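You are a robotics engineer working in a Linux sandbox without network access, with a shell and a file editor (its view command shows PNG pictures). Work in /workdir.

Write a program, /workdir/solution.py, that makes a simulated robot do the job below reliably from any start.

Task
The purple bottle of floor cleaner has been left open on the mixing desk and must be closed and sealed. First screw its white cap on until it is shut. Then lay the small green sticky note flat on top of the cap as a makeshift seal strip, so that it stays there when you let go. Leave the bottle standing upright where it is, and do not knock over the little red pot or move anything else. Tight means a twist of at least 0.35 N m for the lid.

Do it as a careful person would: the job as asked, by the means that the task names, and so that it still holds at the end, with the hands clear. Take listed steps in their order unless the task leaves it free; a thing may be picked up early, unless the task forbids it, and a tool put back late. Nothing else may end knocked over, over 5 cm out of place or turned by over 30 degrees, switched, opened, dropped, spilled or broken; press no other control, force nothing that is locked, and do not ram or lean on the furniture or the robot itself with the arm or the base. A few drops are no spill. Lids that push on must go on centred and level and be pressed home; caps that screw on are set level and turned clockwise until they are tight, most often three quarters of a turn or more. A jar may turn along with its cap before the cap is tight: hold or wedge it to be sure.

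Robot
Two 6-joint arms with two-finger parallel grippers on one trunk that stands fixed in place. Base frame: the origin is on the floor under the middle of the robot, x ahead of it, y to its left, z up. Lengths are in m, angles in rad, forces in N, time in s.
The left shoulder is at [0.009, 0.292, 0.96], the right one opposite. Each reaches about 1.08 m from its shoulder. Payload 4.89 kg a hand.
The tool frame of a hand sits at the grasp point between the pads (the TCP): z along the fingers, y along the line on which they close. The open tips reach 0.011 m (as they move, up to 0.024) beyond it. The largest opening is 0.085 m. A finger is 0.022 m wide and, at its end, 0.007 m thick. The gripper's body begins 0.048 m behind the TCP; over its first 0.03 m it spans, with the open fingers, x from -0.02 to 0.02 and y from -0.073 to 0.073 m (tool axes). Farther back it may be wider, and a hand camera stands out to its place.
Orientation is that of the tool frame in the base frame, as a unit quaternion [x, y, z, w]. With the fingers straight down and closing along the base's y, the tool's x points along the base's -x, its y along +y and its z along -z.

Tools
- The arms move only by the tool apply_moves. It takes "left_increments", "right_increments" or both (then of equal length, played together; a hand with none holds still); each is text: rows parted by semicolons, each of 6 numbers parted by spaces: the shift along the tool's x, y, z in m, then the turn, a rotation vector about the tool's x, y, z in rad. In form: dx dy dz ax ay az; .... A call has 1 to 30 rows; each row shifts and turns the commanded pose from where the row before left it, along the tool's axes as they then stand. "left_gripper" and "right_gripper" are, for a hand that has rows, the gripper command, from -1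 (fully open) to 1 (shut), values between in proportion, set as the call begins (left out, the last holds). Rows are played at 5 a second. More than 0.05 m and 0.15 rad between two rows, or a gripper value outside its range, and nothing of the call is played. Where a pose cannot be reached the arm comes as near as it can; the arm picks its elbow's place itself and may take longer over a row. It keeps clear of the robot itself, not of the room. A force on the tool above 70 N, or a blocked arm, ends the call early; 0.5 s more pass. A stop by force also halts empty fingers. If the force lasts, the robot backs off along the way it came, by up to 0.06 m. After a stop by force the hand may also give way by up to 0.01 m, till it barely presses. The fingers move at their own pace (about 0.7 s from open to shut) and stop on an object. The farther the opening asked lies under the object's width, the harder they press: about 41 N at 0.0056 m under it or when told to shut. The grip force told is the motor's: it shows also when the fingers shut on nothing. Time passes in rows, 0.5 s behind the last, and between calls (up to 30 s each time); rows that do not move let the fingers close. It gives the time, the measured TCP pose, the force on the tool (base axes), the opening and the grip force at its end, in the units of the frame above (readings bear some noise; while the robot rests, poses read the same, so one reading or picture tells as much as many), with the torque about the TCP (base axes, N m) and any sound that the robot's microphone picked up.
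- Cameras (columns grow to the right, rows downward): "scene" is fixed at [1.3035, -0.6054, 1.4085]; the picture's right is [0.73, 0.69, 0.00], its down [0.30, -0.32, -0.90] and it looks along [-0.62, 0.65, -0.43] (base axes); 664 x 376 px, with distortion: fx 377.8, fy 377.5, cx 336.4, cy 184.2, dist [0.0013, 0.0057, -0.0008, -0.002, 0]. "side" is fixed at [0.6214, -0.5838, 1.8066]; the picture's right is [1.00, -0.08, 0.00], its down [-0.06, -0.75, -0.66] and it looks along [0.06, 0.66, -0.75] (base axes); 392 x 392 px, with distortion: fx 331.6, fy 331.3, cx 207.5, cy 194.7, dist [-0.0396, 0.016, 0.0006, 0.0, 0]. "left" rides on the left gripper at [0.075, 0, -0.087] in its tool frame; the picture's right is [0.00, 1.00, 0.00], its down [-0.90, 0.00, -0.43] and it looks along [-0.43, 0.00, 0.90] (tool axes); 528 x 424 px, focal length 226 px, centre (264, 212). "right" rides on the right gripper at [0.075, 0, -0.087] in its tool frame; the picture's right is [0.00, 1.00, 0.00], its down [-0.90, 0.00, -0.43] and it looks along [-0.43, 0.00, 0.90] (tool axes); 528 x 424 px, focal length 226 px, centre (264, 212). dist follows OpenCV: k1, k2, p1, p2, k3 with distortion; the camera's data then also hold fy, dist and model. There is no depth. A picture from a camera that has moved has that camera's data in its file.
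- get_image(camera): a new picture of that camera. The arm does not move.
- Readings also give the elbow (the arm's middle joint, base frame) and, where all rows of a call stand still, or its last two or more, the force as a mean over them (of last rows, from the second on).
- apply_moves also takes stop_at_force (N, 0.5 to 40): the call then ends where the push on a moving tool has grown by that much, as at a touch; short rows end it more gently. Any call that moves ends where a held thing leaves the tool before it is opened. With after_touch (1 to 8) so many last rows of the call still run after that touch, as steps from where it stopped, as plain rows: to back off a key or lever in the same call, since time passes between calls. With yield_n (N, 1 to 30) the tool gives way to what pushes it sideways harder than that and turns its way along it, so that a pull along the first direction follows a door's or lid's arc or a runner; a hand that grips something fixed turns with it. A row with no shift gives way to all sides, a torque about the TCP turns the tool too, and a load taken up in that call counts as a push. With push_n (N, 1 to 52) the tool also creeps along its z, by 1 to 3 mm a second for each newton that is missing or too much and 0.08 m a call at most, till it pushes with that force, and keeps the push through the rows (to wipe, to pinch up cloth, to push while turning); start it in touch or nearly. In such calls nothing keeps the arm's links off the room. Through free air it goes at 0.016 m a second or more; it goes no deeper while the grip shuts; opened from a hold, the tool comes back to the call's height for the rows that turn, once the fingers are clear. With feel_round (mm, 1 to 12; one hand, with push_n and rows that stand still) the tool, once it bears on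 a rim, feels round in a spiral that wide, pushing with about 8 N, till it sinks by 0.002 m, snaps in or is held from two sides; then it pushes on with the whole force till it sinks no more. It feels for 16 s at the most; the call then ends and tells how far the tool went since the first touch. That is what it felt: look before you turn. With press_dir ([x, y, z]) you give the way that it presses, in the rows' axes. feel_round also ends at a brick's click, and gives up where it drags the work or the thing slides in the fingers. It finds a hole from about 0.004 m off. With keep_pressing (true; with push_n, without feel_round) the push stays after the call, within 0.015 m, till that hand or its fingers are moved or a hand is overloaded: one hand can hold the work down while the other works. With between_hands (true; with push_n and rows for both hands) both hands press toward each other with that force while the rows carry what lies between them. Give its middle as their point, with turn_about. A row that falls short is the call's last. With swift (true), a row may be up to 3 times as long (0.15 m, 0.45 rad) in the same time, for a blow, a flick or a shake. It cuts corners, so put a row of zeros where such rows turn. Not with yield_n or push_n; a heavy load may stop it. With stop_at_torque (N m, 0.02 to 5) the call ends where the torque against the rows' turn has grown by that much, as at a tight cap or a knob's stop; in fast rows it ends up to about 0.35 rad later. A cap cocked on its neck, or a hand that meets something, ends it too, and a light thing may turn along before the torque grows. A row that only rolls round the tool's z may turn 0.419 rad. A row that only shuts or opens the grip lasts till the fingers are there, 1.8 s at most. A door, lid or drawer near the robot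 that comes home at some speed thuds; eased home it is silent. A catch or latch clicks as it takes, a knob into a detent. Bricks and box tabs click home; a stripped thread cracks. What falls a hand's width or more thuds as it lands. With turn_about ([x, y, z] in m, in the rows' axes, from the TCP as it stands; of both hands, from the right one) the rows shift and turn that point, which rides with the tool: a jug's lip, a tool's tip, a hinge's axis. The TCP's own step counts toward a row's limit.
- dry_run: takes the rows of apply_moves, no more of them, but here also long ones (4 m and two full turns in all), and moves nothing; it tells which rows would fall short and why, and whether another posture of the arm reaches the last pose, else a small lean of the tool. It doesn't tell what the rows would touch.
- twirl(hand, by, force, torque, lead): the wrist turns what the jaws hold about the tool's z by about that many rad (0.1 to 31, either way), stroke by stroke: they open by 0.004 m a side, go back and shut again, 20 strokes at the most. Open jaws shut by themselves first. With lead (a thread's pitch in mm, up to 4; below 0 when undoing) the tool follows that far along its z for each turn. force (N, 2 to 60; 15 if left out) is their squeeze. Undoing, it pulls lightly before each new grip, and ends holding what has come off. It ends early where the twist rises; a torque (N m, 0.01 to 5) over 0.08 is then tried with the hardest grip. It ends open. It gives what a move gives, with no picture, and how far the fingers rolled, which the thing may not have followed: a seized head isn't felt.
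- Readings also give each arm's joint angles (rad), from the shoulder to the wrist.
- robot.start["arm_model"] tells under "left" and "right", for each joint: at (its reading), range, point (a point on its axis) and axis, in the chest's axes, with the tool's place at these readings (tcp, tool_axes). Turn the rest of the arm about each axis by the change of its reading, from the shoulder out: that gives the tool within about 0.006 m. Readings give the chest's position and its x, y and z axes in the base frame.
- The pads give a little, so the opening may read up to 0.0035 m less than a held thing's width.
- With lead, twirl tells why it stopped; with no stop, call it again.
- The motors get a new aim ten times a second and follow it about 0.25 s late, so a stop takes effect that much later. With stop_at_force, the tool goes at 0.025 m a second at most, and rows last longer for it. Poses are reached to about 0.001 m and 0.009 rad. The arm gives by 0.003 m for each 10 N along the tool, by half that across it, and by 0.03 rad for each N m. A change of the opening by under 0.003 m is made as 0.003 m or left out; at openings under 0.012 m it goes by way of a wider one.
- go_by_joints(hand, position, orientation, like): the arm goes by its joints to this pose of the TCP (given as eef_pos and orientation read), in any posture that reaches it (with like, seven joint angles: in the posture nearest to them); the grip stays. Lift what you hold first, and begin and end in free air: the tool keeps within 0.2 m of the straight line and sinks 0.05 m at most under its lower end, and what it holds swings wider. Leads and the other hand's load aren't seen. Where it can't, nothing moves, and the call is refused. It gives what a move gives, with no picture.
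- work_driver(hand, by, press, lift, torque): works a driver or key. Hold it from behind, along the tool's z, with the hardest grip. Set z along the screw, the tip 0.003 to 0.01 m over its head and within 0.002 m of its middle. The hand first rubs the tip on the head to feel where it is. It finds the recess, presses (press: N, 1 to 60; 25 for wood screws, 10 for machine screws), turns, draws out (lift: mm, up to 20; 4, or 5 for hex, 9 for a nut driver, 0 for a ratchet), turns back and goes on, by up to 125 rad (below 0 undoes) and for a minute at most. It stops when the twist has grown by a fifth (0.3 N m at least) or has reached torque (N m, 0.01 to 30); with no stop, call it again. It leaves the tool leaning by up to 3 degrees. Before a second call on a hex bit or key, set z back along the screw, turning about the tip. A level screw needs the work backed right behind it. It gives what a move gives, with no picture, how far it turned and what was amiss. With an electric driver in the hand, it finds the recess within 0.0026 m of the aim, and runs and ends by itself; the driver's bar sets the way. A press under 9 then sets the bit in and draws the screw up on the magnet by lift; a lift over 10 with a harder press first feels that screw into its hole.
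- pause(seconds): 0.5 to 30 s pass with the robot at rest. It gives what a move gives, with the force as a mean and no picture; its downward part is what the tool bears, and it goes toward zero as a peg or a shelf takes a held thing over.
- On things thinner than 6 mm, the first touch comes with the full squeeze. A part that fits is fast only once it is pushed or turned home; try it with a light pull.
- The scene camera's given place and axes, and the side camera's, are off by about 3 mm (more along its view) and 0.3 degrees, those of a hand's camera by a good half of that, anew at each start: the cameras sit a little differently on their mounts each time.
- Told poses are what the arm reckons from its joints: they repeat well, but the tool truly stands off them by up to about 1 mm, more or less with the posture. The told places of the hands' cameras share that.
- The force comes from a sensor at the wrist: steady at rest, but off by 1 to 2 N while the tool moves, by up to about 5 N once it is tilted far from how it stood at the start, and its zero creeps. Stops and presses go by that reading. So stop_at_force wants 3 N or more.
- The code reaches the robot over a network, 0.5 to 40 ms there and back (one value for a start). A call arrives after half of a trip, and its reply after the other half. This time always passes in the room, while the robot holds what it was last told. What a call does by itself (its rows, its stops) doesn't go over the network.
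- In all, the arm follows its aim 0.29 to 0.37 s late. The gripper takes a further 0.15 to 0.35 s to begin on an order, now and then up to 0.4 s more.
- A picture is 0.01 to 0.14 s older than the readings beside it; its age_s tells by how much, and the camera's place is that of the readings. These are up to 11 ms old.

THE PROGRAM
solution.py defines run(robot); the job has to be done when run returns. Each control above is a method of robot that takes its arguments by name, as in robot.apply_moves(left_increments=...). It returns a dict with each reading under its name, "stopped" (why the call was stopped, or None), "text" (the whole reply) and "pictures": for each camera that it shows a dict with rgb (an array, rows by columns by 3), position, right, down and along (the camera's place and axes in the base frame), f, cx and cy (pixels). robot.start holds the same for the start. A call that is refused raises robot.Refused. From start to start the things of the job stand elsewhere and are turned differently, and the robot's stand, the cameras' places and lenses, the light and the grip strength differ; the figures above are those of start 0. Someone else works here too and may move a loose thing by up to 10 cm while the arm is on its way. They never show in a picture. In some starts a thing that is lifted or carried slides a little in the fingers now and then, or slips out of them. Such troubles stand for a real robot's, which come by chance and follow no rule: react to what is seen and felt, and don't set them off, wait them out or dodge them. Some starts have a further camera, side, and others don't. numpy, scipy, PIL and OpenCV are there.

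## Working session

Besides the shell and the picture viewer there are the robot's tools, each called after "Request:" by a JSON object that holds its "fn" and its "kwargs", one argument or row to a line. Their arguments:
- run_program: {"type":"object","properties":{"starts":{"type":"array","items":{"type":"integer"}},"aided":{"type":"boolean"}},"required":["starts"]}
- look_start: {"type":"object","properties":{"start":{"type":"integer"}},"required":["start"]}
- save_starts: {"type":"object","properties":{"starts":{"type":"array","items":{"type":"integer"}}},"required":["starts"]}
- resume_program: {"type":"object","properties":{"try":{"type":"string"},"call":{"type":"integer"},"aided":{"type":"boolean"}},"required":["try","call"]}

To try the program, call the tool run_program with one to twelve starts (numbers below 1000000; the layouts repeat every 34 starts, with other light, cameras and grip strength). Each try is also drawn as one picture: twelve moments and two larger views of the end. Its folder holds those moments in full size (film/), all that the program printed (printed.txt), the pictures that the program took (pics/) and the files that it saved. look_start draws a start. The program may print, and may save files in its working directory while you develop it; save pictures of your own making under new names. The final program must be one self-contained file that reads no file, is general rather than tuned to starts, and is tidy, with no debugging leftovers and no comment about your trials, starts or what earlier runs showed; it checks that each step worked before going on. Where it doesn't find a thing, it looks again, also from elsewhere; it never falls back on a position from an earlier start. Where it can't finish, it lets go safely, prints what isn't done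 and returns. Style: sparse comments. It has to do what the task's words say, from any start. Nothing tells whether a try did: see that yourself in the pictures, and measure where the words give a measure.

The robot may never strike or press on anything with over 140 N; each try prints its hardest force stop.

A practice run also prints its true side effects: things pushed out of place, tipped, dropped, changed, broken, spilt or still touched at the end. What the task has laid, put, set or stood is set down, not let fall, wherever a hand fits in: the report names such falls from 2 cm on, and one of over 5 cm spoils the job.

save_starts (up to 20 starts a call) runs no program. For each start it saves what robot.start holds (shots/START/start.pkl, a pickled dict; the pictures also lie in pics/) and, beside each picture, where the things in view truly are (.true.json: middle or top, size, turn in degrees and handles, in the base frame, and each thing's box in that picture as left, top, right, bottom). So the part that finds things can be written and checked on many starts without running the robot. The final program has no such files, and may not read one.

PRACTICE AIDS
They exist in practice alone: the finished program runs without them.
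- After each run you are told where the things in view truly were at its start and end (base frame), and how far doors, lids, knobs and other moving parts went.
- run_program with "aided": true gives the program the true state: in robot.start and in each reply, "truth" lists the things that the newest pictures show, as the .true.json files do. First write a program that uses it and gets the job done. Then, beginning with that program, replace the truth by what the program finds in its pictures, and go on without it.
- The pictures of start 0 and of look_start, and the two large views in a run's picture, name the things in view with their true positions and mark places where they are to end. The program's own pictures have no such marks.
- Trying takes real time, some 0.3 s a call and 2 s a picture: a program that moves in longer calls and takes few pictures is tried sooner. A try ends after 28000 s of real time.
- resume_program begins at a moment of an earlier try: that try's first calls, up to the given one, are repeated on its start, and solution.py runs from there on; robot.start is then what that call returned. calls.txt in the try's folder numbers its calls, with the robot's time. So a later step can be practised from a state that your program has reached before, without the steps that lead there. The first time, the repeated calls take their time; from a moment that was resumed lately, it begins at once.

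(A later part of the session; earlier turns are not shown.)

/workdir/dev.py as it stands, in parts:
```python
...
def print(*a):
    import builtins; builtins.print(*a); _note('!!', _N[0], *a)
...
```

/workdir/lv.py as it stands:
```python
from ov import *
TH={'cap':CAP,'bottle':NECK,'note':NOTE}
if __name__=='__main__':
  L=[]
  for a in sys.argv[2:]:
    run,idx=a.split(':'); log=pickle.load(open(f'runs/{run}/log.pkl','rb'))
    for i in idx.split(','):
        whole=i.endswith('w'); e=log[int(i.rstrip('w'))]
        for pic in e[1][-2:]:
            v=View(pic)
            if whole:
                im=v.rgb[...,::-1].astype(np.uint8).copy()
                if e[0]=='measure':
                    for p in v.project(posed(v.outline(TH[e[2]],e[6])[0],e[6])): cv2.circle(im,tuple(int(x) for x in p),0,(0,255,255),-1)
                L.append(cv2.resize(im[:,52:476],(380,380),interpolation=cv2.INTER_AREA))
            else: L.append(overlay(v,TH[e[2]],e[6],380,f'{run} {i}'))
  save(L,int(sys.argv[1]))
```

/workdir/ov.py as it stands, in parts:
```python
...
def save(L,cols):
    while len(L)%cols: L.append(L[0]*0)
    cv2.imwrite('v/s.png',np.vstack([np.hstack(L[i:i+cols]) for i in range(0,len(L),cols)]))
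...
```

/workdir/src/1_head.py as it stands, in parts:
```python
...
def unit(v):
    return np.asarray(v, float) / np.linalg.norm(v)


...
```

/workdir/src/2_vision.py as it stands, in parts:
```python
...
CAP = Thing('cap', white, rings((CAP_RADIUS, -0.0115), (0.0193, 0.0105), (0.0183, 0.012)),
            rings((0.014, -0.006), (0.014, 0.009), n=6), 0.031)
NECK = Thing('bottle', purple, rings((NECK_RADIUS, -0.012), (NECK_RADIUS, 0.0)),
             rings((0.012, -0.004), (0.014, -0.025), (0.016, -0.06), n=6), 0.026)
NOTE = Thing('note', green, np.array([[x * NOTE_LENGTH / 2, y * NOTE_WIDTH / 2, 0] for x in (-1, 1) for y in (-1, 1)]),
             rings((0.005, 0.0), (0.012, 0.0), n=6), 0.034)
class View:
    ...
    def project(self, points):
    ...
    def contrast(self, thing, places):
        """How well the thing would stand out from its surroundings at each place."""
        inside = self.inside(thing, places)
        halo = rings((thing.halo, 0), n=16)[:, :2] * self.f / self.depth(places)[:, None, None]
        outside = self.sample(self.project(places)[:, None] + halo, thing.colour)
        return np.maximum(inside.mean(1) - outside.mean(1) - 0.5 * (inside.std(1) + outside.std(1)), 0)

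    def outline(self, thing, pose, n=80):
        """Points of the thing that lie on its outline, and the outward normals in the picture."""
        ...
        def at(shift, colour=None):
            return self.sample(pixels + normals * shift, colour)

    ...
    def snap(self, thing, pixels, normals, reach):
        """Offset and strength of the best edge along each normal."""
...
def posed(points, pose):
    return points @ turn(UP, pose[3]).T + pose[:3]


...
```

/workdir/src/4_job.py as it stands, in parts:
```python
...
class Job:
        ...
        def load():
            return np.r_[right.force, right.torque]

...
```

```bash
cd /workdir; for r in 026_start6 026_start27; do echo == $r; grep -v "cap1 q[01].[09]. err.* y.* b" runs/$r/dev.txt | cut -c1-150 | sed 's/stopped in row//; s/the commanded pose.*//; s/the force on the tool changed.*/force/' ; done; for r in runs/026_*; do echo $r $(stat -c %y $r/pics/000_left.png $r/printed.txt | cut -c12-19); done
```

```text
== 026_start6
   0 c6 spot bottle6 [-9. -1. -7.]
   1 c6 spot note6 [ 3.  1. -4.]
   2 c6 spot bottle6 [-8. -1. -4.]
   3 c6 spot cap6 [-2. -3.  2.]
> hold_bottle c6 t8 Lgap 85.3 Rgap 85.3 FL [0.8 1.3 0.7] FR [-1.  -1.8 -0. ]
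   4 c10 bottle1 q0.88 err [ 9.5  0.6 -1.9] tilt 0 y127 b127.0
   5 c12 bottle2 q0.79 err [-1.1  0.2  1.5] tilt 0 y127 b127.0
> put_cap_on c17 t26 Lgap 53.6 Rgap 85.3 FL [0.5 0.4 5.8] FR [-0.9 -1.5 -0.1]
   6 c21 bottle1 q0.88 err [ 2.1 -1.1  2.1] tilt 0 y127 b127.0
   7 c23 bottle2 q0.76 err [-0.4 -1.1  3.9] tilt 0 y128 b128.0
   9 c31 cap2 q0.99 err [-1.  -0.1  3.8] tilt 0 y-45 b128.0
      stop 35  5 (right hand): the held thing left the tool; 
!! 35 Setback: the right hand stopped:  5 (right hand): the held thing left the tool; 
> leave_cap c35 t54 Lgap 53.6 Rgap 10.7 FL [0.8 2.1 8.9] FR [-2.3 -2.5 -0.2]
> put_cap_on c38 t59 Lgap 53.6 Rgap 60.1 FL [0.9 1.4 7.9] FR [-2.6 -2.7  0.4]
   10 c42 bottle1 q0.86 err [ 0.6 -0.8  3.4] tilt 0 y128 b128.0
   11 c44 bottle2 q0.82 err [-0.4 -1.2  4.1] tilt 0 y128 b128.0
   13 c52 cap2 q1.00 err [-0.3 -0.6  3.7] tilt 0 y-44 b128.0
      stop 57  6 (right hand): the held thing left the tool; 
      heard 57 thud
!! 57 Setback: the right hand stopped:  6 (right hand): the held thing left the tool; 
> leave_cap c57 t86 Lgap 53.6 Rgap 0.0 FL [1.3 1.6 8.3] FR [-2.2 -3.5  0.2]
> put_cap_on c60 t91 Lgap 53.6 Rgap 60.1 FL [-0.4  3.7  8.5] FR [-2.2 -3.1  0.2]
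   14 c64 bottle1 q0.84 err [ 0.2 -0.   3.4] tilt 0 y129 b129.0
   15 c66 bottle2 q0.83 err [ 0.4 -0.5  3.3] tilt 0 y129 b129.0
   17 c74 cap2 q0.99 err [-0.3 -0.9  5.9] tilt 180 y100 b129.0
      stop 79  6 (left hand): the held thing left the tool; 
!! 79 Setback: the right hand stopped:  6 (left hand): the held thing left the tool; 
      stop 83  5 (right hand): the held thing left the tool; 
      heard 83 thud
> put_cap_on c83 t123 Lgap 54.8 Rgap 4.0 FL [2.1 2.2 7.9] FR [-2.3 -3.3  0.8]
   18 c88 bottle1 q0.87 err [ 0.8 -0.2  3.4] tilt 0 y129 b129.0
   19 c90 bottle2 q0.79 err [-0.2 -0.5  4.2] tilt 0 y129 b129.0
   21 c98 cap2 q0.96 err [-0.1 -0.5  5.8] tilt 180 y99 b130.0
   22 c105 cap1 q0.63 err [ 0.2 -1.8  5.2] tilt 179 y99 b130.0
> seat_cap c105 t155 Lgap 54.8 Rgap 38.9 FL [1.4 2.5 8.2] FR [-2.1 -3.1  0.7]
      stop 107  5 (right hand): force
      stop 111  4 (right hand): force
!! 113 Setback: the cap does not go onto the neck
      stop 118  6 (right hand): force
> leave_cap c118 t205 Lgap 54.4 Rgap 38.9 FL [1.7 2.6 7.9] FR [-1.5 -3.1  1.7]
> put_cap_on c121 t211 Lgap 54.4 Rgap 60.9 FL [1.5 2.7 8.2] FR [-2.3 -2.7  0.8]
   23 c125 bottle1 q0.90 err [-0.2  0.1  3.7] tilt 0 y130 b130.0
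   24 c127 bottle2 q0.76 err [ 0.5 -0.2  3.2] tilt 0 y130 b130.0
   26 c135 cap2 q0.95 err [-0.5 -0.7  5.6] tilt 180 y100 b130.0
   27 c142 cap1 q0.64 err [ 0.3 -1.4  4.9] tilt 180 y100 b130.0
> seat_cap c142 t241 Lgap 54.4 Rgap 38.9 FL [1.4 2.6 8.1] FR [-2.3 -2.6  1.3]
      stop 144  5 (right hand): force
      stop 148  4 (right hand): force
!! 150 Setback: the cap does not go onto the neck
      stop 155  6 (right hand): force
> leave_cap c155 t291 Lgap 54.4 Rgap 38.4 FL [1.8 2.9 8.2] FR [-1.7 -3.6  1. ]
> put_cap_on c158 t296 Lgap 54.4 Rgap 60.5 FL [1.4 2.8 8.5] FR [-2.2 -3.3  0.2]
   28 c162 bottle1 q0.89 err [0.5 0.  3.4] tilt 0 y130 b130.0
   29 c164 bottle2 q0.80 err [ 0.1 -0.3  3.7] tilt 0 y130 b130.0
   31 c172 cap2 q0.99 err [-0.1 -0.5  5.9] tilt 180 y102 b130.0
   32 c179 cap1 q0.67 err [ 0.4 -1.5  4.9] tilt 179 y103 b130.0
> seat_cap c179 t327 Lgap 54.4 Rgap 38.4 FL [1.9 3.2 8.4] FR [-2.5 -2.3  1.1]
      stop 181  5 (right hand): force
      stop 185  4 (right hand): force
!! 187 Setback: the cap does not go onto the neck
      stop 192  6 (right hand): force
> leave_cap c192 t377 Lgap 54.4 Rgap 38.4 FL [1.4 2.8 8.5] FR [-1.7 -2.9  2.4]
> leave_cap c195 t382 Lgap 54.4 Rgap 60.5 FL [1.8 2.4 8.1] FR [-2.4 -2.1  1.1]
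> release_bottle c197 t385 Lgap 54.4 Rgap 60.5 FL [1.2 3.7 8.1] FR [-2.  -2.2  0.5]
!! 201 Not done: the cap is not on the bottle; the cap is not tight; the note is not on the cap (the cap does not go onto the neck).
== 026_start27
   0 c6 spot bottle6 [-12.  14. -17.]
   1 c6 spot note6 [2. 6. 1.]
   2 c6 spot bottle6 None
   3 c6 spot cap6 [-2.  7. 10.]
   4 c12 spot bottle8 [ -8.7  10.7 -20.3]
   5 c12 spot note8 [ 224.  -228.   -17.3]
   6 c12 spot bottle8 [-10.   10.  -17.3]
   7 c12 spot cap8 [ 4.   4.  -2.3]
> hold_bottle c12 t16 Lgap 85.1 Rgap 85.1 FL [ 1.3 -0.7  0. ] FR [-1.2  1.5 -0.9]
   8 c16 bottle1 q0.79 err [ 46.6   2.5 -11.1] tilt 0 y-168 b-168.0
   9 c20 bottle1 q0.92 err [12.6  1.9 -3. ] tilt 0 y-168 b-168.0
   10 c24 bottle1 q0.92 err [ 9.6  2.2 -1.9] tilt 0 y-168 b-168.0
   11 c26 bottle2 q0.93 err [2.6 2.3 0.5] tilt 0 y-168 b-168.0
> put_cap_on c31 t42 Lgap 64.7 Rgap 85.1 FL [ 3.2 -2.5  6.3] FR [-0.9  1.9 -0.8]
   12 c35 bottle1 q0.87 err [ 0.9 -1.7 -0.8] tilt 0 y-167 b-167.0
   13 c37 bottle2 q0.86 err [ 3.3 -1.7 -2.6] tilt 0 y-167 b-167.0
   15 c45 cap2 q1.00 err [ 2.9 -1.5 -2.5] tilt 0 y-90 b-167.0
      stop 50  5 (right hand): the held thing left the tool; 
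      heard 50 thud
!! 50 Setback: the right hand stopped:  5 (right hand): the held thing left the tool; 
> leave_cap c50 t71 Lgap 64.7 Rgap 0.0 FL [ 2.7 -1.9  7.7] FR [-1.5  0.7 -2.1]
> put_cap_on c53 t74 Lgap 64.7 Rgap 60.1 FL [ 2.8 -1.3  8.1] FR [-1.3  1.2 -2.2]
   16 c57 bottle1 q0.84 err [ 3.  -1.1 -2.7] tilt 0 y-167 b-167.0
   17 c59 bottle2 q0.87 err [ 3.4 -1.3 -2.9] tilt 0 y-167 b-167.0
   18 c65 cap1 q0.27 err [  1.4 -56.5  -5.3] tilt 0 y-116 b-167.0
   19 c70 spot cap3 [4.  6.  0.5]
      stop 73  9 (left hand): the held thing left the tool; 
!! 73 Setback: the right hand stopped:  9 (left hand): the held thing left the tool; 
> leave_cap c73 t98 Lgap 70.0 Rgap 65.3 FL [ 2.3 -1.8  6.4] FR [-1.8  0.9 -2.3]
> put_cap_on c76 t102 Lgap 70.0 Rgap 60.1 FL [ 2.8 -1.   8.9] FR [-1.8  0.9 -2.7]
   20 c80 bottle1 q0.82 err [ 2.3 -1.1 -1.2] tilt 0 y-166 b-166.0
   21 c82 bottle2 q0.83 err [ 2.3 -1.3 -1.1] tilt 0 y-166 b-166.0
   23 c90 cap2 q1.00 err [ 2.5 -2.1 -2.3] tilt 0 y-116 b-166.0
   24 c97 cap1 q0.84 err [ 3.1 -1.  -3.1] tilt 0 y-116 b-166.0
> seat_cap c97 t128 Lgap 69.6 Rgap 39.3 FL [ 1.7 -0.8  7.5] FR [-1.5  1.1 -2.2]
      stop 99  6 (right hand): force
      stop 100  3 (right hand): it sank and bears again, or is held from two sides; the com
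> screw_cap c102 t138 Lgap 68.6 Rgap 54.8 FL [ 3.2 -3.1  8.6] FR [-1.5  1.4 -1.5]
> clamp_bottle c189 t258 Lgap 66.7 Rgap 38.9 FL [ 6.4 -4.7  8.1] FR [-6.1  4.6  1.1]
247:0.35 251:0.51 255:0.53 259:0.67 > leave_cap c206 t285 Lgap 65.7 Rgap 39.3 FL [10.4 -4.7 19.5] FR [-11.6   4.8   6.4]
> release_bottle c209 t290 Lgap 65.7 Rgap 60.1 FL [ 5.8 -0.5 19.4] FR [-1.7  1.7 -2.5]
> take_note c213 t295 Lgap 85.1 Rgap 59.7 FL [ 3.2 -1.9 -0.3] FR [-1.4  1.6 -2.4]
!! 217 Setback: the left hand cannot reach its place
> take_note c219 t308 Lgap 14.9 Rgap 60.1 FL [ 0.4  0.6 -0. ] FR [ 0.  -0.  -0.3]
!! 221 Setback: the left hand cannot reach its place
> take_note c223 t311 Lgap 14.9 Rgap 59.7 FL [-0.3  0.  -0.3] FR [-0.3 -0.2  0.1]
!! 225 Setback: the left hand cannot reach its place
> take_note c227 t314 Lgap 14.9 Rgap 60.1 FL [-0.1 -0.2 -0.3] FR [-0.3 -0.2  0.1]
!! 229 Setback: the left hand cannot reach its place
> leave_cap c231 t317 Lgap 14.9 Rgap 60.1 FL [-0.2  0.1 -0.1] FR [-0.3 -0.1 -0.2]
> release_bottle c233 t320 Lgap 14.9 Rgap 60.1 FL [ 0.1 -0.1 -0.3] FR [-0.1 -0.3 -0.4]
!! 233 Not done: the note is not on the cap (the left hand cannot reach its place).
runs/026_start0 00:00:00 16:21:03
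runs/026_start27 00:00:00 16:14:52
runs/026_start4 00:00:00 16:11:57
runs/026_start6 00:00:00 16:21:43
```

```bash
cd /workdir; cat > t3.py <<'E'
from ov import *
TH={'cap':CAP,'bottle':NECK,'note':NOTE}
for run in sys.argv[1:]:
    log=pickle.load(open(f'runs/{run}/log.pkl','rb')); res={}
    for i,e in enumerate(log):
        if e[0]!='measure' or not e[5] or e[7]<0.75 or e[5][2]>2: continue
        th=TH[e[2]]; v=View(e[1][-1]); true=np.r_[e[5][0],e[6][3]]
        # slide the true pose across the view onto the fit, keep the true range
        d=np.linalg.norm(true[:3]-v.at); pose=np.r_[v.at+unit(e[6][:3]-v.at)*d,true[3]]
        pts,nr=v.outline(th,pose); px=v.project(posed(pts,pose)); off,st=v.snap(th,px,nr,3); ok=st>0.12
        A=np.c_[nr[ok],np.ones(ok.sum())]; c=np.linalg.lstsq(A,off[ok],rcond=None)[0]
        res.setdefault((e[2],'L' if v.at[1]>true[1] and run[-2:]!='27' else 'R'),[]).append('%d:%.2f'%(d*1000,c[2]))
    print(run)
    for k,x in res.items(): print('  ',k,' '.join(x[:14]))
E
python t3.py 026_start4 026_start0 026_start6 026_start27; python lv.py 4 026_start6:8,9,16,17,21,22
```

```text
026_start4
   ('bottle', 'L') 269:-0.40
   ('bottle', 'R') 201:0.45
   ('cap', 'R') 258:0.40 175:0.56 131:0.43 130:0.42 131:0.43 132:0.47 131:0.43 131:0.16 130:0.33 129:0.20 218:0.39 215:0.39
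   ('note', 'L') 267:0.52 219:0.52 191:0.54
   ('note', 'R') 236:0.67 149:0.95 193:0.77
026_start0
   ('bottle', 'L') 268:-0.31
   ('bottle', 'R') 201:-0.29 174:0.40 203:0.02 177:1.28
   ('cap', 'R') 257:0.33 172:0.40 259:0.42 175:0.46 132:0.52 130:0.55 130:0.35 130:0.37 130:0.31 130:0.56 130:0.50 130:0.39 130:0.23 130:0.54
   ('note', 'L') 264:0.47 219:0.50 192:0.67 273:0.44 223:0.51 192:0.54 279:0.46 223:0.60 199:0.57
   ('note', 'R') 234:0.49 147:0.91 235:0.69 148:0.97 234:0.70 149:0.81
026_start6
   ('bottle', 'L') 273:-0.32 179:0.22
   ('bottle', 'R') 202:0.25 175:0.06 203:0.22 178:0.36 203:0.24 178:0.09 203:0.20 177:0.09 203:0.40 178:0.53 201:0.51 178:0.24
   ('cap', 'R') 259:0.36 174:0.57 250:0.37 175:0.50
026_start27
   ('bottle', 'R') 277:-0.51 221:-0.44 256:-0.44 179:-0.19 200:-0.06 174:0.23 196:-0.19 172:0.24 196:0.23 173:0.49
   ('cap', 'R') 253:-0.18 168:-0.66 254:-0.10 170:-0.63 124:-1.34 125:-1.01 125:-0.87 126:-0.96 125:-1.06 125:-1.12 126:-0.95 126:-1.12 125:-1.13 126:-0.99
```

View /workdir/v/s.png

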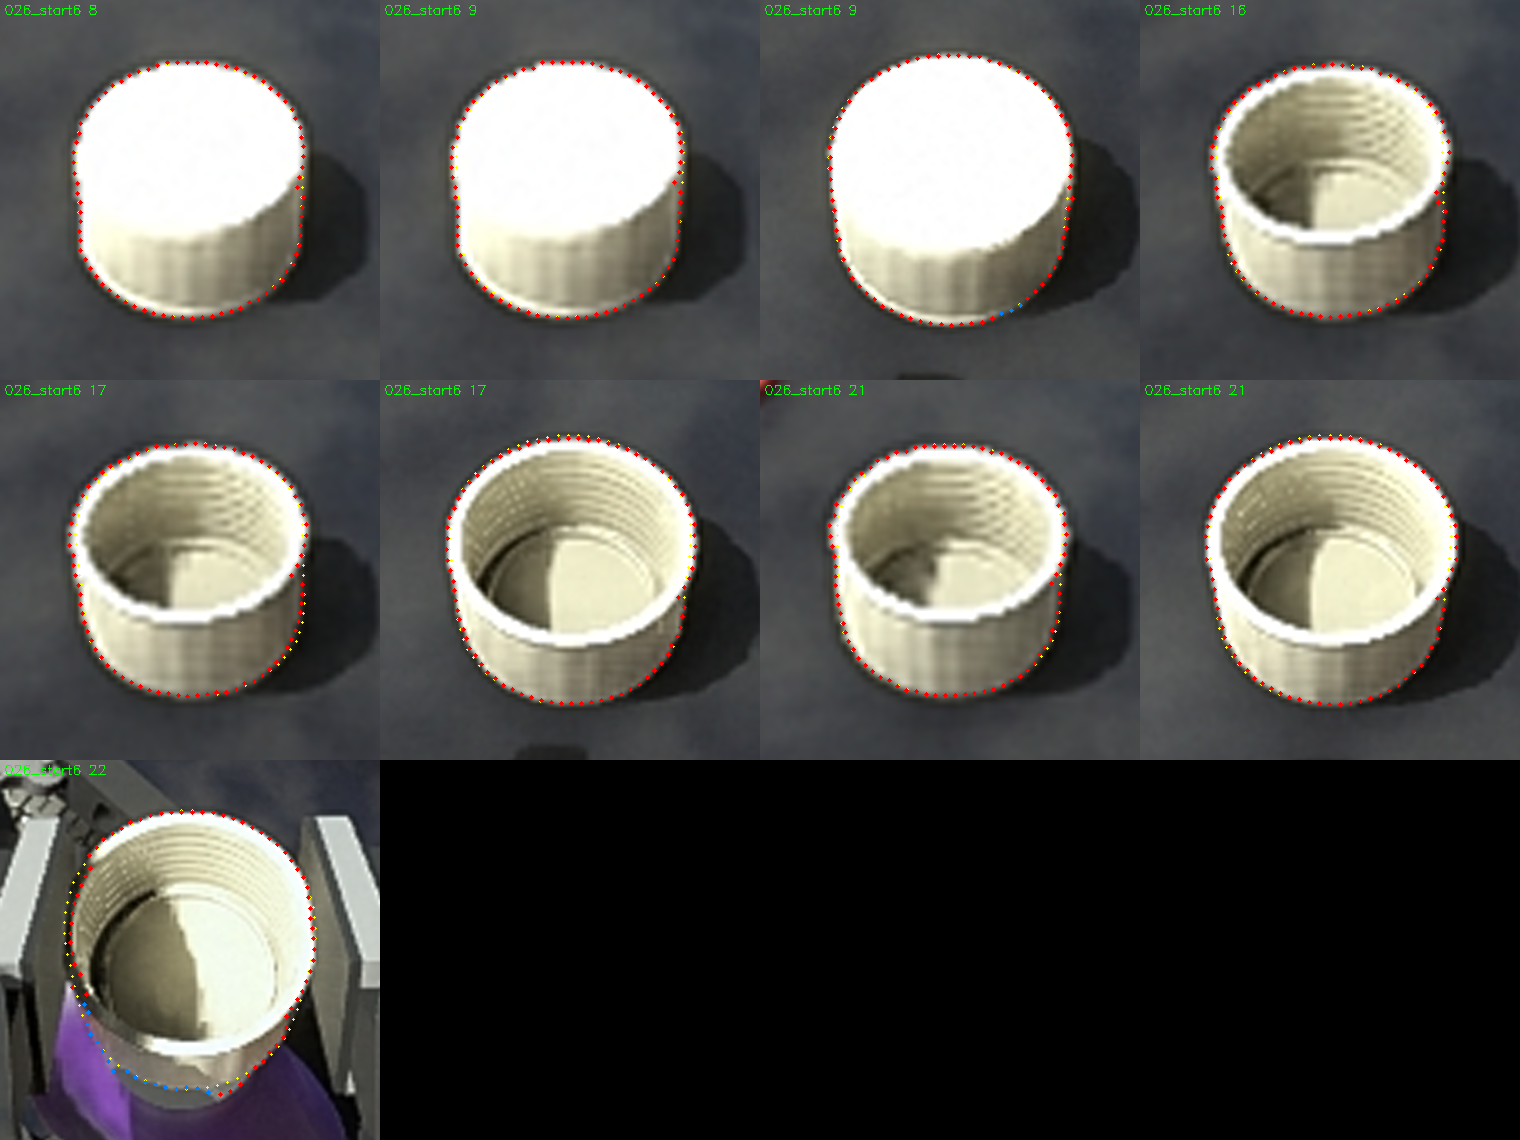

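```bash
cd /workdir; cat > t4.py <<'E'
from ov import *
TH={'cap':CAP,'bottle':NECK,'note':NOTE}
np.set_printoptions(precision=2)
run,i=sys.argv[1],int(sys.argv[2]); log=pickle.load(open(f'runs/{run}/log.pkl','rb')); e=log[i]; th=TH[e[2]]
views=[View(p) for p in e[1]]; L=[]
for name,p in (('true',e[5][0]),('found',e[6])):
    if p is None: continue
    print(name,p,np.array([v.contrast(th,p[None])[0] for v in views]))
for v in views:
    im=v.rgb[...,::-1].astype(np.uint8).copy()
    for p,c in ((e[5][0],(0,255,255)),(e[6],(0,0,255))):
        if p is not None: cv2.circle(im,tuple(int(x) for x in v.project(p[None])[0]),18,c,1)
    L.append(cv2.resize(im,(380,300),interpolation=cv2.INTER_AREA))
save(L,4)
E
python t4.py 026_start27 2; python t4.py 026_start27 5
```

```text
true [ 0.47 -0.48  1.08] [0.07 0.   0.   0.19 0.43 0.  ]
true [ 0.55 -0.39  0.89] [0.57 0.4  0.55 0.47 0.98 0.16 0.94 0.  ]
found [ 0.77 -0.62  0.88] [0.43 0.72 0.69 0.   0.72 0.78 0.48 0.71]
```

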